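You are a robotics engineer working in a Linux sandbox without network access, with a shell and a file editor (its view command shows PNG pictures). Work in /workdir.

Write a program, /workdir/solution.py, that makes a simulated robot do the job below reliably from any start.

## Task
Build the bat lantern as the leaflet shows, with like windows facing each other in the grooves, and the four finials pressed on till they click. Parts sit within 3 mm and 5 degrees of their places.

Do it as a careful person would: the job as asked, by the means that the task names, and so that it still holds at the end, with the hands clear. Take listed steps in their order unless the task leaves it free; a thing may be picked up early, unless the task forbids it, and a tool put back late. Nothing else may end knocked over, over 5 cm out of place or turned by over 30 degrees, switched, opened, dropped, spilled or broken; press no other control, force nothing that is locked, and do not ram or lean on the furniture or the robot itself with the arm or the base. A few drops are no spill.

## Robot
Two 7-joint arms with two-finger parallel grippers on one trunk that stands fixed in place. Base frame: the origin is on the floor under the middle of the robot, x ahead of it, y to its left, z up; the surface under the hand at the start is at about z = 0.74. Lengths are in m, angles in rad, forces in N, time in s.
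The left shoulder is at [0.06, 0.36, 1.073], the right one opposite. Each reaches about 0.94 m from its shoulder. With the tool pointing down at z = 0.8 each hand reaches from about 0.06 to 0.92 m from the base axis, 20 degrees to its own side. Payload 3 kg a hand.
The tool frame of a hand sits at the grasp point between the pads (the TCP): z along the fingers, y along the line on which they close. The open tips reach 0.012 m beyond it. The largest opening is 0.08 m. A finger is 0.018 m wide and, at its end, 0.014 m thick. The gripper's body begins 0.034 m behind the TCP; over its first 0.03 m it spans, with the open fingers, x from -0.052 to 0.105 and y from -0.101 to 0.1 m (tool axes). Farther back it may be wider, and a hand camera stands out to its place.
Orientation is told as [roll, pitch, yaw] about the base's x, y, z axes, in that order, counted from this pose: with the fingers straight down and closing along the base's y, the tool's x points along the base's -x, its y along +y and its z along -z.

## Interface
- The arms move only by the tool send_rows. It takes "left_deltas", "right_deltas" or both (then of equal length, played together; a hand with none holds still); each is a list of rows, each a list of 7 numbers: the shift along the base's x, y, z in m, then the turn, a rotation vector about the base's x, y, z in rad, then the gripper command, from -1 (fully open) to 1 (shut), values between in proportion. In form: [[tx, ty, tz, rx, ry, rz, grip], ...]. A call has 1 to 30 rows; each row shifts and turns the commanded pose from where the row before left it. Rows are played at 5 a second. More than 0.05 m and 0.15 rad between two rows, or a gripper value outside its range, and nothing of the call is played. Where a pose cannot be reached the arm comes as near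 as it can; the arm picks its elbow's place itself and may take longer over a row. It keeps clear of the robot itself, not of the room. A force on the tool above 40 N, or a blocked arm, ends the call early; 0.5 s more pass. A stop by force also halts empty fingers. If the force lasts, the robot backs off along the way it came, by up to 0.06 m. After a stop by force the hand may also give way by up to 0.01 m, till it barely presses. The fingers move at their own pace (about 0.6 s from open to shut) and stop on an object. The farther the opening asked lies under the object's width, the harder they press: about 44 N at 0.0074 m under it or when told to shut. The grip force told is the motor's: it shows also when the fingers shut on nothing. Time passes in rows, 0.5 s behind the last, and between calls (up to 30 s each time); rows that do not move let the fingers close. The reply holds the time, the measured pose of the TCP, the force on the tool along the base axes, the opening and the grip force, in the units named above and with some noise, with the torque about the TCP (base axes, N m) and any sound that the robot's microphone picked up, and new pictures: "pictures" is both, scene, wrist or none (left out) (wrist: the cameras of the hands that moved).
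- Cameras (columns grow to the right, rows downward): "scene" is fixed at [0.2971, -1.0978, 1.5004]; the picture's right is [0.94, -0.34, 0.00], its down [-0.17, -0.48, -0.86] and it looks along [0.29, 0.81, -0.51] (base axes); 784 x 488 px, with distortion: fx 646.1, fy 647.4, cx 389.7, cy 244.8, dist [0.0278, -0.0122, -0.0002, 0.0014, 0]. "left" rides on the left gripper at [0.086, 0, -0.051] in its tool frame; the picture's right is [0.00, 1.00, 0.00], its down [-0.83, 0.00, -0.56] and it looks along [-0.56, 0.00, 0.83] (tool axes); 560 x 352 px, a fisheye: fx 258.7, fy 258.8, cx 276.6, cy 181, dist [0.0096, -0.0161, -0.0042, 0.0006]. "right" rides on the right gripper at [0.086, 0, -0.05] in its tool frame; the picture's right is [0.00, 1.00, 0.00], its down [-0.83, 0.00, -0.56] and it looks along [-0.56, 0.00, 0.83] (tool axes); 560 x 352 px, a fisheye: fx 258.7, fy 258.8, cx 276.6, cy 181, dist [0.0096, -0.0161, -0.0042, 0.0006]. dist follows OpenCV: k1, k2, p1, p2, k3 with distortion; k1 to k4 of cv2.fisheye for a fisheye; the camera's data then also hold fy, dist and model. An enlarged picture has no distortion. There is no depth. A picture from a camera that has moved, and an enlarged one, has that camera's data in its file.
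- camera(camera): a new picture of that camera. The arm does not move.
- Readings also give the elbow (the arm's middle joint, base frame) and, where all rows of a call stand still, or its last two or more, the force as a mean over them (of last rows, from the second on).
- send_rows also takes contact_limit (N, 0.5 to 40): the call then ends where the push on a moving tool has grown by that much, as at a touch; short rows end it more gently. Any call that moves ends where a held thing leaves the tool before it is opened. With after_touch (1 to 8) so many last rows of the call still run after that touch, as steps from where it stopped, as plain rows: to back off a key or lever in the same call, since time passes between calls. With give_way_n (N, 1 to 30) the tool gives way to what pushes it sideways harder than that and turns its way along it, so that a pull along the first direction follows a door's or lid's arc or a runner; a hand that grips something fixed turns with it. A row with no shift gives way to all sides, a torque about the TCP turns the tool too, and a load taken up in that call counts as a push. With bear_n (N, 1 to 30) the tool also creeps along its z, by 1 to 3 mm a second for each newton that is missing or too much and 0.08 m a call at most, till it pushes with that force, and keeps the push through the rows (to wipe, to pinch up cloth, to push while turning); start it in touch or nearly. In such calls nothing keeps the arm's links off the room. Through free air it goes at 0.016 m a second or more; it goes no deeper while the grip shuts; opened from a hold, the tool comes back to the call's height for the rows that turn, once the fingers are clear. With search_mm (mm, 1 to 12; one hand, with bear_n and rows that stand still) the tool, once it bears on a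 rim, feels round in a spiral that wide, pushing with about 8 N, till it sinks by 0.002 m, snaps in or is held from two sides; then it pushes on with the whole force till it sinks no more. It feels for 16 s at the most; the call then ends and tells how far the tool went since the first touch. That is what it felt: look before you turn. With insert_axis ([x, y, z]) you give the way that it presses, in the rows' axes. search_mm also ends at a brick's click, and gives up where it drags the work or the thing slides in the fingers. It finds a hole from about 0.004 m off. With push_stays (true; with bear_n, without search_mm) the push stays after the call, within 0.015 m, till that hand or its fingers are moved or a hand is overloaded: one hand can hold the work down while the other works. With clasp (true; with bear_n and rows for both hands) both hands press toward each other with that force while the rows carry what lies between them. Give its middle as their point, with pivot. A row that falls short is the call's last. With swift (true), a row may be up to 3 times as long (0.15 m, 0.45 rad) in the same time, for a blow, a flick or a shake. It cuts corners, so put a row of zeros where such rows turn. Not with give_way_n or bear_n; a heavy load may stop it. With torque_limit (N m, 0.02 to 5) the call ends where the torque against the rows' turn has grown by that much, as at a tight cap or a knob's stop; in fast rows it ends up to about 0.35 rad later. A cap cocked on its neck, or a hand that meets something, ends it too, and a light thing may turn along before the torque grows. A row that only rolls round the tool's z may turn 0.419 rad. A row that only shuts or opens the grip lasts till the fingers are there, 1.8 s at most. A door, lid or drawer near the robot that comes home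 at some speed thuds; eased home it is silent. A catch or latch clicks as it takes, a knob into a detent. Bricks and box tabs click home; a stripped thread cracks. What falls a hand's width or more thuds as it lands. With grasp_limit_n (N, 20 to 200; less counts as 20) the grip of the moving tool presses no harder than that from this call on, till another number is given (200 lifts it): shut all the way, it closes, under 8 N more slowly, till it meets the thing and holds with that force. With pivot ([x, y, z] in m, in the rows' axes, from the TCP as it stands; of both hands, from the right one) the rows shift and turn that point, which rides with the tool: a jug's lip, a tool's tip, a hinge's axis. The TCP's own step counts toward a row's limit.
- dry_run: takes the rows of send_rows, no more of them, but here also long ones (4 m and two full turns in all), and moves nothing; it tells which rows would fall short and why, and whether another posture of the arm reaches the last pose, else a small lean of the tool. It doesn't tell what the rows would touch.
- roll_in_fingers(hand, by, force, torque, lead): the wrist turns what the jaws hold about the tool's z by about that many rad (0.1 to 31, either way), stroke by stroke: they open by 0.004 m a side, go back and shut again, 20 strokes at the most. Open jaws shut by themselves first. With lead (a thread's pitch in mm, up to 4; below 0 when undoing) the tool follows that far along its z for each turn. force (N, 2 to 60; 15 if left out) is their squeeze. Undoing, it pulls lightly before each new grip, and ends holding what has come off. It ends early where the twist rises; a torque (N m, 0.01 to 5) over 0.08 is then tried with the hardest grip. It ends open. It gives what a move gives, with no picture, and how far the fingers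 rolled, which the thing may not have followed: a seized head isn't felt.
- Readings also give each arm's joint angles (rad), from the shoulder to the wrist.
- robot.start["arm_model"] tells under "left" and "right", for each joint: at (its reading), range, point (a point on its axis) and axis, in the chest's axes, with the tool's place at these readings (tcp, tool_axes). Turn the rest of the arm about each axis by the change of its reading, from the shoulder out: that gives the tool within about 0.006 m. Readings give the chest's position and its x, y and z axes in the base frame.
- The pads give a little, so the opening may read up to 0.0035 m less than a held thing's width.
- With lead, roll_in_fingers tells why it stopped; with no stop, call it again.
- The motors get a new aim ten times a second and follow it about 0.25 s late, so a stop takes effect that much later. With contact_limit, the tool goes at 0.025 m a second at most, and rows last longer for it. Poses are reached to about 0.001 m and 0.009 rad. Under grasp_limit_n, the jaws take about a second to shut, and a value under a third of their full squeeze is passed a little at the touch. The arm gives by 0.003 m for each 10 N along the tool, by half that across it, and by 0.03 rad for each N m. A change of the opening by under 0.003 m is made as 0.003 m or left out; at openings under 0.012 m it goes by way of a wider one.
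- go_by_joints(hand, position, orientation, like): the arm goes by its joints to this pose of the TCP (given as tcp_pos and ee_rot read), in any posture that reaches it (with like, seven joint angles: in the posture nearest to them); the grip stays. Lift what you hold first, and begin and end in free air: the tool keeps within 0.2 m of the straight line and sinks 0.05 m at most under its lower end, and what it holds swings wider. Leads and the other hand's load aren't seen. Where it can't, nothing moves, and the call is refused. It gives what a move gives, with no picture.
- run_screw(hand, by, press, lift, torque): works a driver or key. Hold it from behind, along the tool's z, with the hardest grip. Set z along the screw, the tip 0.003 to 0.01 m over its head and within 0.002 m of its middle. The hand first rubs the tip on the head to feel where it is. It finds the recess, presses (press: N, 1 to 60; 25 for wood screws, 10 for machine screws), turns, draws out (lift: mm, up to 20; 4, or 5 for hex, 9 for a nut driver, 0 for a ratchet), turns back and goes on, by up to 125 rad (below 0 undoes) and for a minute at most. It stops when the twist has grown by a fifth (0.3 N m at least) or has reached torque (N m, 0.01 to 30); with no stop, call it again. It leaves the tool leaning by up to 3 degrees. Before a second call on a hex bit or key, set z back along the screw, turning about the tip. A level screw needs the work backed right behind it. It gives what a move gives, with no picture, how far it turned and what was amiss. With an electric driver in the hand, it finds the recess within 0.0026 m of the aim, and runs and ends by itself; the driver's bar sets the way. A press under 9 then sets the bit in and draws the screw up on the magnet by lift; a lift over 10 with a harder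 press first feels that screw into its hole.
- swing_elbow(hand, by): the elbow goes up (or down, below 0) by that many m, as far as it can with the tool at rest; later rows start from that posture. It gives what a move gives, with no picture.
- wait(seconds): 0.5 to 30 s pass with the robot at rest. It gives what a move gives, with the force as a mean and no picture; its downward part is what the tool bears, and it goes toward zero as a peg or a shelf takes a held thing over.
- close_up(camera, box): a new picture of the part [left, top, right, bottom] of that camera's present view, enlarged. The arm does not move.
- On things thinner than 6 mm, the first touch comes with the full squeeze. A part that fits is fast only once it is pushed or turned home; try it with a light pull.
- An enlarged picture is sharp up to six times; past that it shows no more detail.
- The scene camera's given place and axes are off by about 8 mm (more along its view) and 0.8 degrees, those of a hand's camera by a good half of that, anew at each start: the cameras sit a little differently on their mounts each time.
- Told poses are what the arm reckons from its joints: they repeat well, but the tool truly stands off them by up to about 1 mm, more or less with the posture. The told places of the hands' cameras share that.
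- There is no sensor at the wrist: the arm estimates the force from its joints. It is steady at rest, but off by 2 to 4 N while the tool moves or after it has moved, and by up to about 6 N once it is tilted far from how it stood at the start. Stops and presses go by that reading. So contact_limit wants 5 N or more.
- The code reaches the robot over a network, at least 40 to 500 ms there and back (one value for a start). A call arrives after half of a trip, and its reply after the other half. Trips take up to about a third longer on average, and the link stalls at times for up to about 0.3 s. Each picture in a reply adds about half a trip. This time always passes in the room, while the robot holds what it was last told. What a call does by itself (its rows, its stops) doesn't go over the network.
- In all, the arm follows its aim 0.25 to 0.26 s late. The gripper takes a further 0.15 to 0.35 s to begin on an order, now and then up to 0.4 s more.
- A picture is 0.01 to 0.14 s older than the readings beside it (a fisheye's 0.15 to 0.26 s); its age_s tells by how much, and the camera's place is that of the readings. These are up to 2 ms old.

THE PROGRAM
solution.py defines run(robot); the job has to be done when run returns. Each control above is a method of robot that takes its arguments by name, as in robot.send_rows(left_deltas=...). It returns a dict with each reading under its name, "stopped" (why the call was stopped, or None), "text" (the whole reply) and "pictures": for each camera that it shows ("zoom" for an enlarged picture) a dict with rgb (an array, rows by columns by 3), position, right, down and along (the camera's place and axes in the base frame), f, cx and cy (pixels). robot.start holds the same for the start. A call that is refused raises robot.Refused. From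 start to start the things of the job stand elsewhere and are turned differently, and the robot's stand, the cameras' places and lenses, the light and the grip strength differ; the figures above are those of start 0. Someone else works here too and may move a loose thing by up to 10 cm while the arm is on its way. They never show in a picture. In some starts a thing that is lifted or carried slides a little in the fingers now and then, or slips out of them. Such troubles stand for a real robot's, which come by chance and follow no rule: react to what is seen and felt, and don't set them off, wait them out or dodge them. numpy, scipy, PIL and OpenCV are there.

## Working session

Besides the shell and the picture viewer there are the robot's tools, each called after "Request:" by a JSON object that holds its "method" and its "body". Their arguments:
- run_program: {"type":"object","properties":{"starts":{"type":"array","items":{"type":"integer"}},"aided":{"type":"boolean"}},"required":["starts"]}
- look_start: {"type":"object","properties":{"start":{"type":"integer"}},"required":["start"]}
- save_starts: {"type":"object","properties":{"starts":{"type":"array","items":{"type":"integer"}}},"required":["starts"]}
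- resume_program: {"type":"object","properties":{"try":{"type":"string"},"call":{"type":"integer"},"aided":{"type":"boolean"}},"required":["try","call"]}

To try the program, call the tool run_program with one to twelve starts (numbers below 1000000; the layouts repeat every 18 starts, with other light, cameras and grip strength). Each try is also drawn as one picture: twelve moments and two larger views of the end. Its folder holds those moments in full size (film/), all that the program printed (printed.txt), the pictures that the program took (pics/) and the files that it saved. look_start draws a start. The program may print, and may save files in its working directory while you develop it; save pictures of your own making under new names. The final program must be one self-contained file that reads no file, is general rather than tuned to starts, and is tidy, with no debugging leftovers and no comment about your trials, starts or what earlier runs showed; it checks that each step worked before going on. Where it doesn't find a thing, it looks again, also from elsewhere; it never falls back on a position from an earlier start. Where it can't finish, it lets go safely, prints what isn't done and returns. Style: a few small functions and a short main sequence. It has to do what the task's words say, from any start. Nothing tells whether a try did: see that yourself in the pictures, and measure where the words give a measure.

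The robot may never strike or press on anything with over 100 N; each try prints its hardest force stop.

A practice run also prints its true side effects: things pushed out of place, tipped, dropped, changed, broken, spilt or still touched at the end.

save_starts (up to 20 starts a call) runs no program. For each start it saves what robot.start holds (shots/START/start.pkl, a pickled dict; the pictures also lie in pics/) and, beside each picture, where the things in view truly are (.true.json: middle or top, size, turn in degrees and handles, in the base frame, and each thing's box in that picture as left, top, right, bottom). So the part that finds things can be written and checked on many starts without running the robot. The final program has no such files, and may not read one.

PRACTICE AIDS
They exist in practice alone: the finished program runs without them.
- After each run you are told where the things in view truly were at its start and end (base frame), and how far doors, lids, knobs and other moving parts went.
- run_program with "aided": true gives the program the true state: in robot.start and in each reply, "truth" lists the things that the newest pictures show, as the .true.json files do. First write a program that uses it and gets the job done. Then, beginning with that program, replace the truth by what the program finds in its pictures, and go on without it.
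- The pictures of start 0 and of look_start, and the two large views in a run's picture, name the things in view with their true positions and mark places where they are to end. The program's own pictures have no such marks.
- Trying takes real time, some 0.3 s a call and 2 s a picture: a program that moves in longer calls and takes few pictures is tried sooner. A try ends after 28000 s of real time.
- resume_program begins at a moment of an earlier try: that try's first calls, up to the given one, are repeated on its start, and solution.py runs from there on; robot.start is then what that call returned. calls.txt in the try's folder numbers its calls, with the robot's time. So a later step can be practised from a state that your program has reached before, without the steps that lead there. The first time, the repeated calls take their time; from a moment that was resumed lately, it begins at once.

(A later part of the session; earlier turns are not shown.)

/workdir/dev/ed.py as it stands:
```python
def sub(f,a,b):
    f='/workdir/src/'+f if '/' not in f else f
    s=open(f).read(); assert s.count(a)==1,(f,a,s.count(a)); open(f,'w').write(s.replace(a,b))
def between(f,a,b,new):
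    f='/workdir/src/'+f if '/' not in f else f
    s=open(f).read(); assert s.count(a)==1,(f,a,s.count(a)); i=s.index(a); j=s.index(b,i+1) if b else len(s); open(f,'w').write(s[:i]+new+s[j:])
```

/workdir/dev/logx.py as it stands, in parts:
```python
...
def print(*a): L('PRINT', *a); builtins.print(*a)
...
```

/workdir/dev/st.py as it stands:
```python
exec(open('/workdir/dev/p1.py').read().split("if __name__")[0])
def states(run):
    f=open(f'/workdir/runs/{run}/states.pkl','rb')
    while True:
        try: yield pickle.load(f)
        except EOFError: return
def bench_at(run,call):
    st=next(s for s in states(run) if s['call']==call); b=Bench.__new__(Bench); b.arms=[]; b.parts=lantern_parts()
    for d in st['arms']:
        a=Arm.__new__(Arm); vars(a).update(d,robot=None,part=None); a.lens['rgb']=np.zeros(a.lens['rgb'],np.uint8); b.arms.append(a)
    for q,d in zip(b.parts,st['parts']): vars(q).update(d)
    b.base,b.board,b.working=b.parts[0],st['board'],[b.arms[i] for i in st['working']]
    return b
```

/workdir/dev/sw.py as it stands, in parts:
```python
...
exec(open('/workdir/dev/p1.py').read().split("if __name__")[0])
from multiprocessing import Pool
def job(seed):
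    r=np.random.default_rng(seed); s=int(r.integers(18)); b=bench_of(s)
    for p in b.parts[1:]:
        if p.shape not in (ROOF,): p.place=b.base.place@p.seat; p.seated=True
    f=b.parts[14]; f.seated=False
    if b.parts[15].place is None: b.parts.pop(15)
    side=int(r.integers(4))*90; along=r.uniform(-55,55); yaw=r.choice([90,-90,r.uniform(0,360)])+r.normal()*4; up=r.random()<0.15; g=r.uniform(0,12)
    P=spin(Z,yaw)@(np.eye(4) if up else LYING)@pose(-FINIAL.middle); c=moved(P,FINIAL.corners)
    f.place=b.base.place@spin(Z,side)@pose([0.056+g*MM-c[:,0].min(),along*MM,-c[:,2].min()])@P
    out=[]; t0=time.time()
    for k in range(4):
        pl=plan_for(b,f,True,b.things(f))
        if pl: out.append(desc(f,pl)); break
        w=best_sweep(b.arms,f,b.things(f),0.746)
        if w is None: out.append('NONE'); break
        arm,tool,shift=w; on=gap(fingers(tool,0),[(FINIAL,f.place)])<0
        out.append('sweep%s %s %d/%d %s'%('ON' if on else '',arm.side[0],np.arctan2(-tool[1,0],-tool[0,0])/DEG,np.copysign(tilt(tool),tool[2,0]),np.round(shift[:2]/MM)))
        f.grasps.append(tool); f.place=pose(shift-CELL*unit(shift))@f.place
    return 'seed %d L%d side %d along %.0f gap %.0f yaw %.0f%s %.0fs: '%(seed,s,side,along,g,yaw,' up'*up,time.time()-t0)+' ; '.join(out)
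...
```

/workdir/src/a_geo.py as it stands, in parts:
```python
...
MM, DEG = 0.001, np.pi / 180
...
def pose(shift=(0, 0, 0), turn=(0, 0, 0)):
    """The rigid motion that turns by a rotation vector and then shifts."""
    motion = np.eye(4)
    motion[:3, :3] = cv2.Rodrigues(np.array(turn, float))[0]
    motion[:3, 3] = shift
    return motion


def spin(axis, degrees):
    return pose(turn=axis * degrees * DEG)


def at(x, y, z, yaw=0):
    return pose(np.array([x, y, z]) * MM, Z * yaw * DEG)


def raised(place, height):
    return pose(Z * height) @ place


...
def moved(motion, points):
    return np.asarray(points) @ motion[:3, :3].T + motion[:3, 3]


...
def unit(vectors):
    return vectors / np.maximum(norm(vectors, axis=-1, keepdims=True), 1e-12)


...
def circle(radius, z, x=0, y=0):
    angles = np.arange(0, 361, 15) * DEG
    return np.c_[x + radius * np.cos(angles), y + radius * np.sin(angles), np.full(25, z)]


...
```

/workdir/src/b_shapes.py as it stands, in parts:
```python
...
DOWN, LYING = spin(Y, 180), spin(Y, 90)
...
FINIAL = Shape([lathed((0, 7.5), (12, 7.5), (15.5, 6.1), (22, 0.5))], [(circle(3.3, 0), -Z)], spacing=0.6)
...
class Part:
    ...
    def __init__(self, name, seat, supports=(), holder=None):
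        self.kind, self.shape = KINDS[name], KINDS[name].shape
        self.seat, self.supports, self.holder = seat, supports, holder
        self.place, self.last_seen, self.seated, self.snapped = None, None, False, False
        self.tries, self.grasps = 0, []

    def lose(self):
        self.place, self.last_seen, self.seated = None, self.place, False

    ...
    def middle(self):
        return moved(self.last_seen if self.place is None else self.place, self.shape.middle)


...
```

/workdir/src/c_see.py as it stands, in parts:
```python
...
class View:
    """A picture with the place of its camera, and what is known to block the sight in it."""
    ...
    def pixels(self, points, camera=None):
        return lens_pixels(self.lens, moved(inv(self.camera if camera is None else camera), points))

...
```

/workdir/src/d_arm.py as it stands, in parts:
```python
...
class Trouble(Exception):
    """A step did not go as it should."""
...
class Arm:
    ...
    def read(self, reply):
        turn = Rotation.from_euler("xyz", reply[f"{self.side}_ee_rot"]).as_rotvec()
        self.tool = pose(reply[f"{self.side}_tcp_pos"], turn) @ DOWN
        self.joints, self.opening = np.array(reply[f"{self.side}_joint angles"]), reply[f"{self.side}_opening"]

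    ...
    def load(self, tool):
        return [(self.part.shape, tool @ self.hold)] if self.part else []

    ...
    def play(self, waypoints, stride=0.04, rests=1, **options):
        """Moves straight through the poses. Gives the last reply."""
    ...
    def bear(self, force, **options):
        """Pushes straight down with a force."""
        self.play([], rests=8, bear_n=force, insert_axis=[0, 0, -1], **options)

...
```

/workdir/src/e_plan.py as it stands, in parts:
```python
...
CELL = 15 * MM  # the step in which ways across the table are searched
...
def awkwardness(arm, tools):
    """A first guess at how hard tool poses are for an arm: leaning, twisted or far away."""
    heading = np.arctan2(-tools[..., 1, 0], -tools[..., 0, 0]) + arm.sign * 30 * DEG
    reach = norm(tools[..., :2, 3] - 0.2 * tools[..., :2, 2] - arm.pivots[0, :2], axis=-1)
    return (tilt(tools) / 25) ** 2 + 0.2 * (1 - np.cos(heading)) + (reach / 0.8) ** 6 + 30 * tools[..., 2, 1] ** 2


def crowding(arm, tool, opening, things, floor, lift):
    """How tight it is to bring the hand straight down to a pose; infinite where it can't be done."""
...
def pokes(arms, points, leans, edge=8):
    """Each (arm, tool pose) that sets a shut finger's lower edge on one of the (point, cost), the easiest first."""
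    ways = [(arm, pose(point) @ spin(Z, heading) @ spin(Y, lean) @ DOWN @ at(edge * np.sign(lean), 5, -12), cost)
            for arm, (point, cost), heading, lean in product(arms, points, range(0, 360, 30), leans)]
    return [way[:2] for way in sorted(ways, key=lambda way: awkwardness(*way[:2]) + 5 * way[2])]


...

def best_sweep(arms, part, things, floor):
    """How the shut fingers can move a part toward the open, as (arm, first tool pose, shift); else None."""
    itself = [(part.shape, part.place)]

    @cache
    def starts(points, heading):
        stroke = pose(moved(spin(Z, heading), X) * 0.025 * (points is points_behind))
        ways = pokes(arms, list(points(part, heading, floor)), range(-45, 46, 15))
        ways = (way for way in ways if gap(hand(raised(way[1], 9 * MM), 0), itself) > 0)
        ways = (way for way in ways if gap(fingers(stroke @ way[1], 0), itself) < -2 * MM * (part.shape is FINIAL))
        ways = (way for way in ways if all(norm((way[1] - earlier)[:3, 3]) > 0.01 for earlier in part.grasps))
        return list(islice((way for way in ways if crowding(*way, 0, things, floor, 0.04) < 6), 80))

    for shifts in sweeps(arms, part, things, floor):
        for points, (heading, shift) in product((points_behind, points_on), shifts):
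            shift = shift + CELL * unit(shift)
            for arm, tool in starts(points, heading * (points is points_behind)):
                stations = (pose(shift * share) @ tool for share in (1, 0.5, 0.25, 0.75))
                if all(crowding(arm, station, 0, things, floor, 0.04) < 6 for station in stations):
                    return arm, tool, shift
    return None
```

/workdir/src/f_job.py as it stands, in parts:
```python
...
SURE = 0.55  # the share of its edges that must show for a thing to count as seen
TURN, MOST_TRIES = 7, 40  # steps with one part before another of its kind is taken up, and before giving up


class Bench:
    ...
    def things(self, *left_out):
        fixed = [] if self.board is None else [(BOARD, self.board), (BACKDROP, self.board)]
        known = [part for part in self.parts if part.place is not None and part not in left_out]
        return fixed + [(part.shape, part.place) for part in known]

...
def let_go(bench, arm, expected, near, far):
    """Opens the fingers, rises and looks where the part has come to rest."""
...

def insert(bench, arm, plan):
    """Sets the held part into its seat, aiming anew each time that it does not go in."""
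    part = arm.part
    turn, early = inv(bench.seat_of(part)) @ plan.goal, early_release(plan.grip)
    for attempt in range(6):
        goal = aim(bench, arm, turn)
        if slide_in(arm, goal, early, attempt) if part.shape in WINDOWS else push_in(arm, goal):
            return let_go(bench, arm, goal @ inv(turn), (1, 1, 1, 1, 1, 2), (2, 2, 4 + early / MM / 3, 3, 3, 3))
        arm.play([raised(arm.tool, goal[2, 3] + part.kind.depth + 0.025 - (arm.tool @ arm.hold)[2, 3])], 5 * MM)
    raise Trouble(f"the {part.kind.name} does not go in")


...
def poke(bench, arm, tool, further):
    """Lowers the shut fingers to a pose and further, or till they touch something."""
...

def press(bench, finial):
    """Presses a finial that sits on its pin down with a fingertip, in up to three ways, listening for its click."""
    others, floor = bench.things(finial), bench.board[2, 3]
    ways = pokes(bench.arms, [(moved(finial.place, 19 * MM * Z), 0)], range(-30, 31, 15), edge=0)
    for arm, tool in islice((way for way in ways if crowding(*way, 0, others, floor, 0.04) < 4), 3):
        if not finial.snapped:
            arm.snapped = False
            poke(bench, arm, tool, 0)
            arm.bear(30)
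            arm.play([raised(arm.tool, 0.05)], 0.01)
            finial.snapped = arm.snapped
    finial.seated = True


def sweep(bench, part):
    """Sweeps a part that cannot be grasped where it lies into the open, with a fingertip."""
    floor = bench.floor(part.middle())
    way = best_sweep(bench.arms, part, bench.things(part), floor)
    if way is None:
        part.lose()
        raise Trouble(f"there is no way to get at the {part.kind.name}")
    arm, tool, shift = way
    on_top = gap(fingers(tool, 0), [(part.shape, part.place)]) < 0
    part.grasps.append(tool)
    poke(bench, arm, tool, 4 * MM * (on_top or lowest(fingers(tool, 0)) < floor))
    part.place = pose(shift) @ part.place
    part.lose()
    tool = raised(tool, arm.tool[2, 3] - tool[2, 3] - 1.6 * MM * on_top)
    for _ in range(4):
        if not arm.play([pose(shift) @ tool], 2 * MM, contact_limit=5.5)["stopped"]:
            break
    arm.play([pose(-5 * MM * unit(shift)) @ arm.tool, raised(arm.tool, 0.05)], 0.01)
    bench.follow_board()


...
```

```bash
cd /workdir && cp solution.py dev/old/final_036.py; cat dev/p1.py | head -60; sed -i 's/g=r.uniform(0,12)/g=r.uniform(0,12)*float(os.environ.get("G",1))/; s/^from multiprocessing import Pool/from multiprocessing import Pool; import os/' dev/sw.py; time G=0.2 timeout 550 python3 dev/sw.py $(seq 0 23)
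```

```text
exec(open('/workdir/dev/vis.py').read())
class Fake: pass
def truth_of(s):
    seen=[]
    for c in ('scene','left','right'):
        j=json.load(open(f'/workdir/shots/{s}/pics/000_{c}.true.json')); j=j if isinstance(j,list) else j.get('things',j)
        for t in j:
            if not any(norm(np.subtract(t['centre'],u['centre']))<0.003 for u in seen): seen.append(t)
    return seen
def bench_of(s,rand=None):
    r=Fake(); r.start=pickle.load(open(f'/workdir/shots/{s}/start.pkl','rb')); b=Bench(r); T=truth_of(s)
    t=[t for t in T if t['name']=='lantern base'][0]
    b.board=pose([*t['centre'][:2],0.746],Z*(t['yaw']+90)*DEG); b.base.place=b.board; b.base.seated=True
    for p in b.parts:
        if p.holder is not None: p.place=b.board@p.holder
    for n,k in (('pillar candle','candle'),('finial','finial'),('lantern roof','roof')):
        for t,p in zip([t for t in T if t['name']==n],[p for p in b.parts if p.kind.name==k]):
            R=spin(Z,t['yaw']-90 if rand is None else rand.uniform(0,360))@LYING if t['tilt']>45 else spin(Z,t['yaw'])
            P=pose([*t['centre'][:2],0])@R@pose(-p.shape.middle); p.place=raised(P,b.floor(P[:3,3])-lowest([(p.shape,P)]))
    return b
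def desc(part,pl):
    tool=grasp(part.place@pl.turn,part.shape,pl.grip); put=pl.goal@inv(part.place@pl.turn)@tool
    f=lambda t: '%d/%d'%(np.arctan2(-t[1,0],-t[0,0])/DEG,np.copysign(tilt(t),t[2,0]))
    return f"{part.kind.name[:3]}{'E' if pl.grip.width>.06 else ''}:{pl.arm.side[0]}{f(tool)}>{f(put)}{'' if pl.seats else '*'}({pl.cost:.1f})"
if __name__=='__main__':
  for s in map(int,sys.argv[1:]):
    b=bench_of(s); out=[]; t0=time.time()
    for p in b.parts:
        if p.place is None: p.seated=True; out.append('-'+p.kind.name[:3])
    while (pd:=next_part(b))[0] and pd[0].tries<4:
        p,due=pd
        p.tries+=1; pl=plan_for(b,p,due,b.things(p))
        if pl is None: out.append('NONE:'+p.kind.name+str(np.round((inv(b.board)@p.place)[:2,3]*1000))); 
        elif pl.seats: out.append(desc(p,pl) if pl.cost>5 else p.kind.name[0]); p.place=b.seat_of(p); p.seated=True
        else:
            out.append(desc(p,pl)); g=pl.goal; rest = pose(g[:3, 3], np.cross(g[:3, 2], Z) * (tilt(g) < 30)) @ pose(-g[:3, 3]) @ g
            p.place=raised(rest,b.floor(rest[:3,3])-lowest([(p.shape,rest)]))
        if pl is None and p.tries>=2: p.seated=True; p.place=None
    print(s,round(time.time()-t0,1),' '.join(out))
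seed 0 L15 side 180 along -25 gap 1 yaw 88 149s: sweep r 0/-30 [ -0. -45.] ; sweepON l 0/-30 [ 0. 45.] ; NONE
seed 1 L8 side 180 along 50 gap 2 yaw 56 25s: sweep r 180/44 [-45.  78.] ; fin:r-2/0>120/0*(25.5)
seed 2 L15 side 90 along -22 gap 0 yaw -83 50s: NONE
seed 3 L14 side 0 along -29 gap 1 yaw 287 54s: NONE
seed 4 L13 side 270 along 1 gap 2 yaw 345 11s: sweepON r -90/44 [-39. -23.] ; fin:r74/-30>90/44*(13.8)
seed 5 L12 side 270 along 34 gap 1 yaw -85 51s: NONE
seed 6 L8 side 180 along -17 gap 2 yaw -95 158s: sweep r 0/-30 [ -0. -30.] ; sweep l 180/44 [  8. -29.] ; NONE
seed 7 L17 side 180 along 44 gap 0 yaw 277 42s: sweep r 180/44 [-35. 130.] ; fin:l-84/-30>0/44*(13.2)
seed 8 L12 side 90 along 54 gap 1 yaw -99 8s: sweepON l 119/44 [-45.   0.] ; fin:r-24/-15>-15/-14*(29.4)
seed 9 L7 side 270 along -23 gap 2 yaw 222 17s: sweep r -90/44 [-43. -12.] ; sweep r -90/44 [-45.   0.] ; fin:l29/-14>-105/-14*(26.7)
seed 10 L13 side 270 along -32 gap 2 yaw -91 up 143s: NONE
seed 11 L2 side 0 along -0 gap 0 yaw 215 69s: NONE
seed 12 L11 side 90 along 49 gap 2 yaw 96 37s: sweep l -90/-30 [130.  35.] ; fin:l-101/-15>75/15*(27.6)
seed 13 L16 side 270 along 39 gap 1 yaw 297 54s: NONE
seed 14 L2 side 270 along -15 gap 2 yaw -91 54s: NONE
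seed 15 L16 side 180 along 35 gap 2 yaw 92 up 89s: sweepON l 0/-30 [  0. 150.] ; fin:r-28/0>30/0(5.4)
seed 16 L9 side 180 along -8 gap 2 yaw -83 up 15s: sweepON r 150/44 [-45.   0.] ; fin:l0/-14>-37/-14(6.5)
seed 17 L13 side 270 along -37 gap 1 yaw 193 10s: sweep r -90/44 [-43. -12.] ; fin:l13/-30>-90/0*(30.1)
seed 18 L16 side 90 along 24 gap 2 yaw -82 50s: NONE
real	9m10.014s
user	0m0.613s
sys	0m0.137s
```

```bash
cd /workdir && cat dev/vis.py | head -40; cat > /tmp/lf.py <<'E'
exec(open('/workdir/dev/st.py').read())
import glob
run='035_start104'
st=list(states(run))[3]; b=bench_at(run,st['call'])
fs=sorted(glob.glob(f'/workdir/runs/{run}/pics/*_left.png')+glob.glob(f'/workdir/runs/{run}/pics/*_right.png'))[:6]
ims=[]
for f in fs[2:6]:
    j=json.load(open(f[:-4]+'.json')); im=cv2.imread(f); j['rgb']=im[:,:,::-1]
    arm=b.arms[0 if 'left' in f else 1]; v=View(j,arm.mount); im=cv2.resize(im,None,fx=2,fy=2,interpolation=cv2.INTER_CUBIC)
    for x,c in ((178,(0,0,255)),(200,(0,255,0))):
        pts=np.array([(x,y,0) for y in range(-212,213,8)])*MM
        for p in v.pixels(moved(b.board,pts)): cv2.circle(im,tuple((p*2+.5).round().astype(int).tolist()),1,c,-1)
    for y in (-212,212):
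        pts=np.linspace((178,y,0),(328,y,262),30)*MM
        for p in v.pixels(moved(b.board,pts)): cv2.circle(im,tuple((p*2+.5).round().astype(int).tolist()),1,(255,0,0),-1)
    ims.append(im[250:,160:960])
cv2.imwrite('/tmp/m.png',np.vstack([np.hstack(ims[:2]),np.hstack(ims[2:])]))
E
python3 /tmp/lf.py
```

```text
import sys,pickle,glob,json,time
src=''.join(open(f).read() for f in sorted(glob.glob('/workdir/src/[a-f]_*.py')))
exec(src)
def loadpic(path):
    j=json.load(open(path[:-4]+'.json')); j=j.get('camera',j)
    j={k:(np.array(v) if isinstance(v,list) else v) for k,v in j.items()}
    j['rgb']=cv2.imread(path)[:,:,::-1].copy(); return j
def draw(view,items,scale=1,others=()):
    im=cv2.resize(np.ascontiguousarray(view.lens['rgb'][:,:,::-1]),None,fx=scale,fy=scale,interpolation=cv2.INTER_CUBIC)
    for k,(shape,place) in enumerate(items):
        px,ac,_,_=outline(view,shape,place,[it for j,it in enumerate(items) if j!=k]+list(others),np.eye(4))
        if not len(px): continue
        off,s=edge_offsets(view,px,ac,2)
        for p,o,ss in zip(px,off,s):
            c=(0,255,0) if abs(o)<1.2 and ss>0.5 else (255,0,255)
            cv2.circle(im,tuple(np.round(((p+0.5)*scale-0.5)*16).astype(int)),8,c,-1,cv2.LINE_AA,4)
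    return im
def grid(ims,out,cols=3):
    h=max(i.shape[0] for i in ims); w=max(i.shape[1] for i in ims); rows=(len(ims)+cols-1)//cols
    g=np.zeros((rows*h,cols*w,3),np.uint8)
    for k,im in enumerate(ims): g[k//cols*h:k//cols*h+im.shape[0],k%cols*w:k%cols*w+im.shape[1]]=im
    cv2.imwrite(out,g)
def show(T): return np.round(T[:3,3]*1000,2).tolist(),np.round(Rotation.from_matrix(T[:3,:3]).as_euler('xyz',degrees=True),2).tolist()
def calib(s,h):
    d=pickle.load(open(f'/workdir/runs/007_start{s}/data.pkl','rb'))
    t=[t for t in d['truth'] if t['name']=='lantern base'][0]
    G=pose(np.array(t['centre'])-[0,0,0.008],Z*(t['yaw']+90)*DEG)
    views=[View(e['pic']) for e in d['log'] if e['tag']=='cal' and e['hand']==h]
    top=rectangle(56,56,16)*MM
    obs=[v.pixels(moved(fit(BASE,G,[v],(5,5,4,0.6,0.6,1.5))[0],top)) for v in views]
    def res(x):
        B=nudged(G,pose(G[:3,3]),np.r_[x[:3],0,0,x[3]]); M=pose(x[4:7],x[7:])
        return np.concatenate([(v.pixels(moved(B,top),v.told@M)-o).ravel() for v,o in zip(views,obs)]+[x[4:7]/0.004*0.5,x[7:]/0.008*0.5])
    r=least_squares(res,np.zeros(10),x_scale=1e-3)
    return pose(r.x[4:7],r.x[7:]),r
from scipy.spatial import cKDTree
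def refine(build,p0,sig,items,iters=3):
    """items: list of (guess pose,[views],spread,others)"""
    p=np.array(p0,float); poses=[it[0] for it in items]
    for itn in range(iters):
```

View /tmp/m.png

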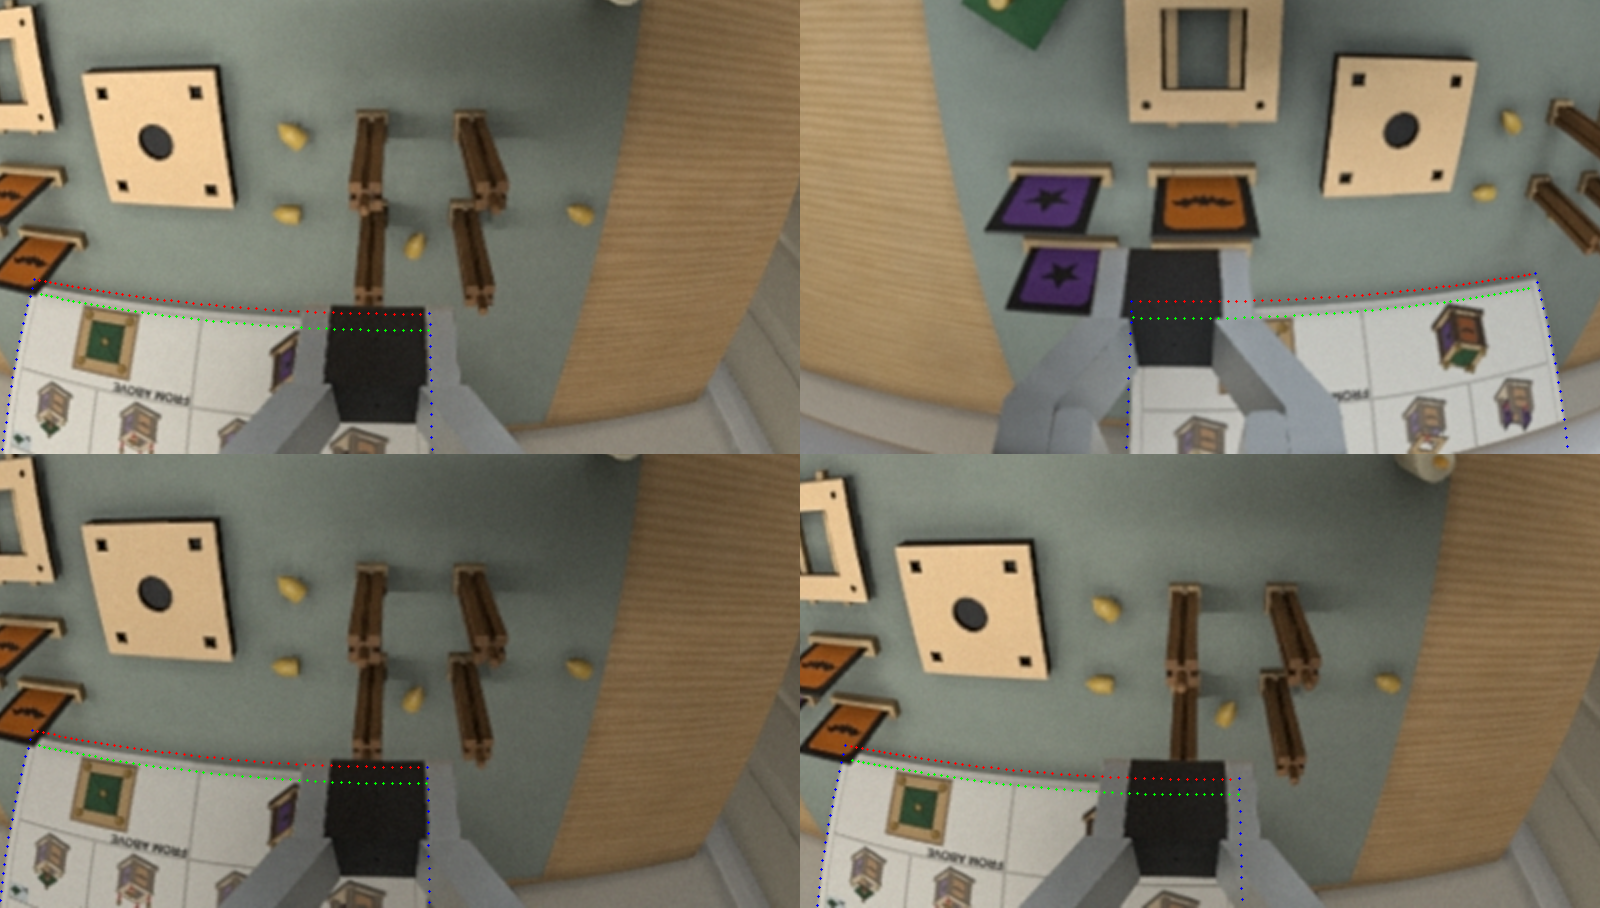

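```bash
cd /workdir && python3 - <<'E'
import glob,re,collections
c=collections.Counter()
for f in sorted(glob.glob('runs/0[0-3][0-9]_*/log.txt')):
    n=int(f[5:8])
    if n<14: continue
    T=open(f).read()
    for blk in T.split('===========')[1:]:
        if not blk.startswith(' finial'): continue
        if 'push_in' not in blk and "'bear_n': 30" not in blk: continue
        seq=[]
        for l in blk.split('\n'):
            if "'search_mm'" in l: seq.append('search')
            elif "'bear_n': 24" in l: seq.append('b24')
            elif "'bear_n': 30" in l: seq.append('b30')
            elif 'TEXT' in l and 'snap' in l: seq.append('SNAP')
            elif '-> push_in' in l: seq.append(l.split()[3])
            elif 'SEATED' in l: seq.append('SEATED')
            elif 'PRINT' in l: seq.append(l.split('PRINT')[1])
        k=' '.join(seq); c[k]+=1
        if k!='SNAP b24 True SEATED': print(f[5:-8],blk.split('\n')[0],k)
print(c.most_common(3))
E
```

```text
014_start0  finial #11 try 2 call 297 SNAP True
014_start0  finial #12 try 3 call 352 SNAP True
014_start0  finial #13 try 3 call 409 SNAP True
014_start0  finial #14 try 2 call 449 SNAP True
014_start4  finial #11 try 2 call 294 SNAP True
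014_start4  finial #12 try 3 call 348 SNAP True
014_start4  finial #13 try 2 call 397 SNAP True
014_start4  finial #14 try 2 call 434 SNAP True
014_start5  finial #11 try 2 call 296 SNAP True
014_start5  finial #12 try 2 call 334 SNAP True
014_start5  finial #13 try 2 call 378 SNAP True
014_start5  finial #14 try 2 call 415 SNAP True
014_start7  finial #11 try 2 call 282 SNAP True
014_start7  finial #12 try 3 call 341 True
014_start7  finial #13 try 3 call 397 True
014_start7  finial #14 try 2 call 442 SNAP True
015_start12  finial #14 try 5 call 773 True
015_start12  finial #14 try 6 call 794 SNAP b30 SEATED
016_start27  finial #14 try 2 call 499 search SNAP b24 True SEATED
016_start30  finial #12 try 2 call 401 b24 True
016_start30  finial #12 try 3 call 422 SNAP b30 SEATED
016_start34  finial #11 try 3 call 372 b24 True
016_start34  finial #11 try 4 call 392 SNAP b30 SEATED
016_start34  finial #13 try 2 call 437 b24 True
016_start34  finial #13 try 3 call 460 SNAP b30 SEATED
020_start56  finial #13 try 3 call 583 b24 True
020_start56  finial #13 try 4 call 601 b24 True
020_start56  finial #13 try 5 call 623 b30  the finial has not clicked
020_start56  finial #13 try 6 call 632 b30  the finial has not clicked
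020_start56  finial #13 try 7 call 640 b30  the finial has not clicked
020_start56  finial #13 try 8 call 950 b30  the finial has not clicked
020_start56  finial #13 try 9 call 958 b30  the finial has not clicked
020_start56  finial #13 try 10 call 966 b30  the finial has not clicked
020_start56  finial #13 try 11 call 974 b30  the finial has not clicked
020_start56  finial #13 try 12 call 982 b30  the finial has not clicked
020_start56  finial #13 try 13 call 990 b30  the finial has not clicked
020_start56  finial #13 try 14 call 998 b30  the finial has not clicked
020_start56  finial #13 try 15 call 1340 b30  the finial has not clicked
020_start56  finial #13 try 16 call 1349 b30  the finial has not clicked
020_start56  finial #13 try 17 call 1357 b30  the finial has not clicked
020_start56  finial #13 try 18 call 1365 b30  the finial has not clicked
020_start56  finial #13 try 19 call 1373 b30  the finial has not clicked
020_start56  finial #13 try 20 call 1381 b30  the finial has not clicked
020_start56  finial #13 try 21 call 1389 b30  the finial has not clicked
020_start56  finial #13 try 22 call 1739 b30  the finial has not clicked
020_start56  finial #13 try 23 call 1748 b30  the finial has not clicked
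020_start56  finial #13 try 24 call 1757 b30  the finial has not clicked
020_start56  finial #13 try 25 call 1765 b30  the finial has not clicked
020_start56  finial #13 try 26 call 1773 b30  the finial has not clicked
020_start56  finial #13 try 27 call 1781 b30  the finial has not clicked
020_start56  finial #13 try 28 call 1789 b30  the finial has not clicked
021_start74  finial #11 try 3 call 324 b24 True
021_start74  finial #11 try 4 call 343 SNAP b30 SEATED
021_start74  finial #14 try 3 call 469 b24 True
021_start74  finial #14 try 4 call 487 SNAP b30 SEATED
021_start76  finial #11 try 2 call 280 search SNAP b24 True SEATED
021_start77  finial #11 try 2 call 284 b24 True
021_start77  finial #11 try 3 call 302 SNAP b30 SEATED
025_start88  finial #13 try 4 call 493 b24 True
025_start88  finial #13 try 5 call 512 SNAP b30 SEATED
025_start93  finial #11 try 6 call 405 b24 True
026_start93  finial #11 try 7 call 424 SNAP b30 SEATED
028_start101  finial #11 try 3 call 334 b24 b30 True  the finial did not stay where it was put
028_start101  finial #11 try 5 call 371 SNAP b30 SEATED
028_start101  finial #12 try 3 call 396 b24 b30 True
028_start101  finial #12 try 4 call 417 SNAP b30 SEATED
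028_start92  finial #11 try 2 call 369 b24 b30 True
028_start92  finial #11 try 3 call 393 SNAP b30 SEATED
028_start94  finial #11 try 2 call 379 b24 b30 True
028_start94  finial #11 try 3 call 399 SNAP b30 SEATED
028_start94  finial #12 try 3 call 441 b24 b30 True
028_start94  finial #12 try 4 call 464 SNAP b30 SEATED
028_start95  finial #13 try 2 call 432 b24 b30 True
028_start95  finial #13 try 3 call 451 SNAP b30 SEATED
028_start98  finial #11 try 3 call 311 search False SNAP b24 True SEATED
028_start99  finial #12 try 12 call 697 b24 b30 True
028_start99  finial #12 try 13 call 718 SNAP b30 SEATED
032_start92  finial #11 try 2 call 448 b24 b30 True
032_start92  finial #11 try 3 call 470 SNAP b30 SEATED
032_start92  finial #13 try 3 call 574 b24 b30 True
032_start92  finial #13 try 4 call 594 SNAP b30 SEATED
033_start96  finial #14 try 5 call 487 b24 b30 True
033_start96  finial #14 try 6 call 507 SNAP b30 SEATED
034_start101  finial #14 try 4 call 516 search SNAP b24 True SEATED
[('SNAP b24 True SEATED', 275), ('b30  the finial has not clicked', 24), ('SNAP b30 SEATED', 19)]
```

```bash
cd /workdir && cat dev/ed.py; cat > /tmp/e1.py <<'E'
exec(open('/workdir/dev/ed.py').read())
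import glob
F=lambda c: glob.glob(f'/workdir/src/{c}_*.py')[0]
sub(F('b'),"        self.tries, self.grasps = 0, []\n","        self.tries, self.presses, self.grasps = 0, 0, []\n")
sub(F('e'),'''def best_sweep(arms, part, things, floor):
    """How the shut fingers can move a part toward the open, as (arm, first tool pose, shift); else None."""
    itself''','''def sweeps_along_base(arms, finial, base):
    """Sweeps that take a finial along the lantern's foot and past a corner, with the hand leaning just clear."""
    for side in (base @ spin(Z, angle) for angle in range(0, 360, 90)):
        x, y, _ = moved(inv(side), finial.middle()) / MM
        ends = sorted((-72, 72), key=lambda end: abs(end - y)) if abs(y) < -x < 76 else []
        for end, (reach, lean) in product(ends, ((74, 35), (78, 30))):
            start = y - 31 * np.sign(end)
            tool = side @ at(-reach, start, 17.3) @ spin(Y, -lean) @ DOWN
            for arm in sorted(arms, key=lambda arm: awkwardness(arm, tool)):
                yield arm, tool, side[:3, 1] * (end - start) * MM


def sweeps_into_open(arms, part, things, floor):
    """Sweeps that take a part toward the open, from behind it or from on top of it."""
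    itself''')
sub(F('e'),'''        ways = (way for way in ways if all(norm((way[1] - earlier)[:3, 3]) > 0.01 for earlier in part.grasps))
        return list(islice((way for way in ways if crowding(*way, 0, things, floor, 0.04) < 6), 80))
''','''        ways = (way for way in ways if untried(part, way[1]))
        return list(islice((way for way in ways if crowding(*way, 0, things, floor, 0.04) < 6), 80))
''')
sub(F('e'),'''            shift = shift + CELL * unit(shift)
            for arm, tool in starts(points, heading * (points is points_behind)):
                stations = (pose(shift * share) @ tool for share in (1, 0.5, 0.25, 0.75))
                if all(crowding(arm, station, 0, things, floor, 0.04) < 6 for station in stations):
                    return arm, tool, shift
    return None
''','''            for arm, tool in starts(points, heading * (points is points_behind)):
                yield arm, tool, shift + CELL * unit(shift)


def untried(part, tool):
    return all(norm((tool - earlier)[:3, 3]) > 0.01 for earlier in part.grasps)


def best_sweep(arms, part, base, things, floor):
    """How the shut fingers can move a part to where it is easier to take: (arm, first tool pose, shift), or None."""
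    along = sweeps_along_base(arms, part, base) if part.shape is FINIAL else []
    for arm, tool, shift in chain(along, sweeps_into_open(arms, part, things, floor)):
        stations = (pose(shift * share) @ tool for share in (1, 0.5, 0.25, 0.75, 0))
        if untried(part, tool) and all(crowding(arm, station, 0, things, floor, 0.04) < 6 for station in stations):
            return arm, tool, shift
    return None
''')
sub(F('f'),"best_sweep(bench.arms, part, bench.things(part), floor)","best_sweep(bench.arms, part, bench.base.place, bench.things(part), floor)")
between(F('f'),'def press(bench, finial):','def sweep(bench, part):','''def press(bench, finial):
    """Presses a finial that sits on its pin down with a fingertip, another way each time, listening for its click."""
    others, floor = bench.things(finial), bench.board[2, 3]
    ways = pokes(bench.arms, [(moved(finial.place, 19 * MM * Z), 0)], range(-30, 31, 15), edge=0)
    ways = (way for way in ways if crowding(*way, 0, others, floor, 0.04) < 4)
    finial.presses += 1
    for arm, tool in islice(ways, finial.presses - 1, finial.presses):
        arm.snapped = False
        poke(bench, arm, tool, 0)
        arm.bear(30)
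        arm.play([raised(arm.tool, 0.05)], 0.01)
        finial.snapped = arm.snapped
    finial.seated = finial.presses >= MOST_PRESSES
    if not finial.seated:
        check_click(finial)


''')
sub(F('f'),'''def insert(bench, arm, plan):''','''def check_click(part):
    """A finial that has not clicked may as well have tipped over, so it has to be looked for anew."""
    if part.shape is FINIAL and not part.snapped:
        part.lose()
        raise Trouble("the finial has not clicked")


def insert(bench, arm, plan):''')
sub(F('f'),'''            return let_go(bench, arm, goal @ inv(turn), (1, 1, 1, 1, 1, 2), (2, 2, 4 + early / MM / 3, 3, 3, 3))
''','''            let_go(bench, arm, goal @ inv(turn), (1, 1, 1, 1, 1, 2), (2, 2, 4 + early / MM / 3, 3, 3, 3))
            return check_click(part)
''')
sub(F('f'),'''before giving up
''','''before giving up
MOST_PRESSES = 4  # on a finial that shows in its seat but does not click
''')
E
grep -n "def best_sweep\|^TURN" src/*.py; python3 /tmp/e1.py; grep -n "def press" -A22 src/f_job.py; awk 'length>120' src/*.py
```

```text
def sub(f,a,b):
    f='/workdir/src/'+f if '/' not in f else f
    s=open(f).read(); assert s.count(a)==1,(f,a,s.count(a)); open(f,'w').write(s.replace(a,b))
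def between(f,a,b,new):
    f='/workdir/src/'+f if '/' not in f else f
    s=open(f).read(); assert s.count(a)==1,(f,a,s.count(a)); i=s.index(a); j=s.index(b,i+1) if b else len(s); open(f,'w').write(s[:i]+new+s[j:])
src/e_plan.py:164:def best_sweep(arms, part, things, floor):
src/f_job.py:8:TURN, MOST_TRIES = 7, 40  # steps with one part before another of its kind is taken up, and before giving up
444:def press(bench, finial):
445-    """Presses a finial that sits on its pin down with a fingertip, another way each time, listening for its click."""
446-    others, floor = bench.things(finial), bench.board[2, 3]
447-    ways = pokes(bench.arms, [(moved(finial.place, 19 * MM * Z), 0)], range(-30, 31, 15), edge=0)
448-    ways = (way for way in ways if crowding(*way, 0, others, floor, 0.04) < 4)
449-    finial.presses += 1
450-    for arm, tool in islice(ways, finial.presses - 1, finial.presses):
451-        arm.snapped = False
452-        poke(bench, arm, tool, 0)
453-        arm.bear(30)
454-        arm.play([raised(arm.tool, 0.05)], 0.01)
455-        finial.snapped = arm.snapped
456-    finial.seated = finial.presses >= MOST_PRESSES
457-    if not finial.seated:
458-        check_click(finial)
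459-
460-
461-def sweep(bench, part):
462-    """Sweeps a part that cannot be grasped where it lies into the open, with a fingertip."""
463-    floor = bench.floor(part.middle())
464-    way = best_sweep(bench.arms, part, bench.base.place, bench.things(part), floor)
465-    if way is None:
466-        part.lose()
```

Request:
{"method": "save_starts", "body": {"starts": [117,118]}}

```text
shots/117: start.pkl, pics/000_scene.true.json, pics/000_right.true.json, pics/000_left.true.json
shots/118: start.pkl, pics/000_scene.true.json, pics/000_right.true.json, pics/000_left.true.json
```

```bash
cd /workdir && python3 - <<'E'
exec(open('/workdir/dev/ed.py').read())
sub('e_plan.py',"if abs(y) < -x < 76 else []","if max(abs(y), 56) < -x < 76 else []")
sub('/workdir/dev/sw.py',"best_sweep(b.arms,f,b.things(f),0.746)","best_sweep(b.arms,f,b.base.place,b.things(f),0.746)")
sub('/workdir/dev/sw.py',"def job(seed):","if os.environ.get('ONLY'): sweeps_into_open=lambda *a: []\ndef job(seed):")
sub('/workdir/dev/sw.py',"pose(shift-CELL*unit(shift))","pose(shift-0.008*unit(shift))")
E
time ONLY=1 G=0.4 timeout 550 python3 dev/sw.py $(seq 0 59) | sort -k5,5n
```

```text
seed 11 L2 side 0 along -0 gap 0 yaw 215 1s: NONE
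seed 25 L9 side 0 along -55 gap 5 yaw -90 1s: NONE
seed 29 L16 side 0 along 1 gap 2 yaw -90 up 1s: NONE
seed 3 L14 side 0 along -29 gap 2 yaw 287 1s: NONE
seed 30 L1 side 0 along -8 gap 2 yaw -91 1s: NONE
seed 32 L15 side 0 along 8 gap 5 yaw 87 1s: NONE
seed 34 L1 side 0 along 41 gap 4 yaw 93 1s: NONE
seed 36 L6 side 0 along -11 gap 3 yaw 326 1s: NONE
seed 44 L12 side 0 along -27 gap 1 yaw 93 1s: NONE
seed 53 L13 side 0 along 24 gap 4 yaw -95 1s: NONE
seed 54 L5 side 0 along 2 gap 3 yaw 27 1s: NONE
seed 12 L11 side 90 along 49 gap 3 yaw 96 2s: sweep l -93/-30 [-54.   3.] ; fin:l3/-30>-90/44*(13.4)
seed 18 L16 side 90 along 24 gap 3 yaw -82 2s: sweep l -90/-30 [-79.   0.] ; fin:l8/-14>0/-14*(22.8)
seed 19 L10 side 90 along 47 gap 4 yaw 101 2s: sweep l -90/-30 [-56.   0.] ; fin:l-168/45>-90/-30*(14.1)
seed 2 L15 side 90 along -22 gap 1 yaw -83 2s: sweep l -89/-30 [81.  1.] ; fin:l-81/-30>-90/0*(30.2)
seed 20 L16 side 90 along -4 gap 0 yaw 92 up 1s: sweep l -90/-30 [99. -0.] ; fin:l91/29>-30/14*(18.5)
seed 22 L13 side 90 along -33 gap 4 yaw 96 2s: sweep l -90/-30 [70. -0.] ; fin:l95/30>-90/0*(28.8)
seed 24 L6 side 90 along -10 gap 4 yaw 89 2s: sweep l -93/-30 [92. -5.] ; fin:l-109/-15>75/15*(26.9)
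seed 26 L15 side 90 along -29 gap 3 yaw -85 2s: sweep l -89/-30 [74.  1.] ; fin:l-83/-30>-90/0*(27.6)
seed 33 L15 side 90 along 8 gap 4 yaw 84 2s: sweep l -89/-30 [-95.  -2.] ; fin:r-5/-30>90/44*(13.3)
seed 35 L1 side 90 along -5 gap 2 yaw 96 up 1s: sweep l -90/-30 [98. -0.] ; fin:l-114/-15>-30/-14(11.4)
seed 38 L4 side 90 along -28 gap 4 yaw -89 up 1s: sweep l -90/-30 [75. -0.] ; fin:l-118/-14>-30/-14(11.2)
seed 48 L2 side 90 along 11 gap 3 yaw 91 2s: sweep l -97/-30 [-92.  11.] ; fin:r173/45>90/-30*(14.1)
seed 49 L0 side 90 along 10 gap 4 yaw -90 up 1s: sweep l -90/-30 [-93.   0.] ; fin:r0/-14>59/-14(6.4)
seed 58 L9 side 90 along 42 gap 1 yaw -93 up 2s: sweep l -97/-30 [-61.   7.] ; fin:r79/30>29/14*(16.5)
seed 8 L12 side 90 along 54 gap 2 yaw -99 1s: sweep l -90/-30 [-49.   0.] ; fin:r-9/-15>0/-14*(22.7)
seed 0 L15 side 180 along -25 gap 3 yaw 88 1s: NONE
seed 1 L8 side 180 along 50 gap 4 yaw 56 1s: NONE
seed 15 L16 side 180 along 35 gap 3 yaw 92 up 1s: sweep l 0/-35 [ -0. -68.] ; fin:r91/-14>0/-14(6.4)
seed 16 L9 side 180 along -8 gap 4 yaw -83 up 1s: NONE
seed 23 L0 side 180 along 16 gap 1 yaw -88 2s: sweep l 0/-30 [ -0. -87.] ; fin:r91/-14>0/-14*(22.7)
seed 27 L0 side 180 along -20 gap 0 yaw -87 1s: NONE
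seed 37 L2 side 180 along 18 gap 5 yaw 29 1s: NONE
seed 39 L17 side 180 along 4 gap 1 yaw 85 1s: NONE
seed 40 L10 side 180 along 21 gap 2 yaw 86 2s: sweep l 0/-30 [ -0. -82.] ; fin:r85/-30>90/44*(13.2)
seed 43 L9 side 180 along -50 gap 4 yaw 82 1s: NONE
seed 45 L16 side 180 along 3 gap 4 yaw 274 2s: sweep l 0/-35 [  -0. -100.] ; fin:r94/-14>0/-14*(22.7)
seed 47 L1 side 180 along 28 gap 1 yaw 84 2s: sweep l 0/-30 [ -0. -75.] ; fin:r84/-30>90/44*(13.2)
seed 52 L17 side 180 along 8 gap 2 yaw 188 1s: NONE
seed 56 L6 side 180 along -53 gap 3 yaw -89 2s: sweep r -3/-30 [ 3. 50.] ; fin:l-91/-30>-90/44*(13.1)
seed 57 L1 side 180 along -3 gap 2 yaw 303 2s: sweep l 0/-30 [  0. 100.] ; fin:r123/45>90/-30*(13.6)
seed 59 L14 side 180 along 36 gap 0 yaw 38 2s: sweep l 0/-30 [ -0. -67.] ; fin:l-141/45>-90/-29*(15.1)
seed 6 L8 side 180 along -17 gap 3 yaw -95 1s: NONE
seed 7 L17 side 180 along 44 gap 0 yaw 277 1s: sweep l -2/-30 [ -2. -59.] ; fin:r95/-14>0/-14*(22.7)
seed 10 L13 side 270 along -32 gap 3 yaw -91 up 1s: sweep r 90/-30 [-71.   0.] ; fin:l0/-14>-30/-14(6.7)
seed 13 L16 side 270 along 39 gap 3 yaw 297 2s: sweep r 90/-30 [64. -0.] ; fin:r117/-15>-90/14*(27.3)
seed 14 L2 side 270 along -15 gap 4 yaw -91 2s: sweep r 83/-30 [-87.  11.] ; fin:l-8/-30>-30/44*(13.2)
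seed 17 L13 side 270 along -37 gap 2 yaw 193 2s: sweep r 90/-30 [-66.   0.] ; fin:l13/-15>-90/14*(25.8)
seed 21 L5 side 270 along 12 gap 2 yaw -90 2s: sweep r 90/-30 [91. -0.] ; fin:r104/-15>-75/15*(27.4)
seed 28 L11 side 270 along 42 gap 4 yaw 277 2s: sweep r 87/-30 [61. -3.] ; fin:r108/-15>-75/14*(27.8)
seed 31 L9 side 270 along -48 gap 0 yaw 93 up 1s: sweep r 83/-30 [-55.   7.] ; fin:l-3/-15>-37/-14(6.4)
seed 4 L13 side 270 along 1 gap 4 yaw 345 1s: sweep r 90/-30 [102.  -0.] ; fin:r-105/45>90/-30*(14.1)
seed 41 L11 side 270 along 29 gap 2 yaw 85 2s: sweep r 87/-30 [73. -4.] ; fin:r-98/29>-90/29*(29.4)
seed 42 L1 side 270 along -7 gap 4 yaw 82 2s: sweep r 90/-30 [-96.   0.] ; fin:l-7/-14>0/-14*(22.9)
seed 46 L9 side 270 along -47 gap 3 yaw 85 up 1s: sweep r 83/-30 [-56.   7.] ; fin:l-11/-14>-37/-14(6.4)
seed 5 L12 side 270 along 34 gap 2 yaw -85 2s: sweep r 90/-30 [69. -0.] ; fin:r109/-15>-75/15*(27.1)
seed 50 L14 side 270 along 37 gap 0 yaw 97 2s: sweep r 90/-30 [66. -0.] ; fin:r126/-15>120/-14*(26.5)
seed 51 L6 side 270 along -21 gap 4 yaw 89 2s: sweep r 87/-30 [-82.   4.] ; fin:r70/-15>75/15*(26.3)
seed 55 L17 side 270 along 41 gap 3 yaw 74 2s: sweep r 88/-30 [62. -2.] ; fin:r86/-14>104/-14*(27.0)
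seed 9 L7 side 270 along -23 gap 4 yaw 222 2s: sweep r 93/-30 [-79.  -4.] ; fin:l44/-15>-90/14*(25.8)
real	0m48.569s
user	1m33.270s
sys	0m0.281s
```

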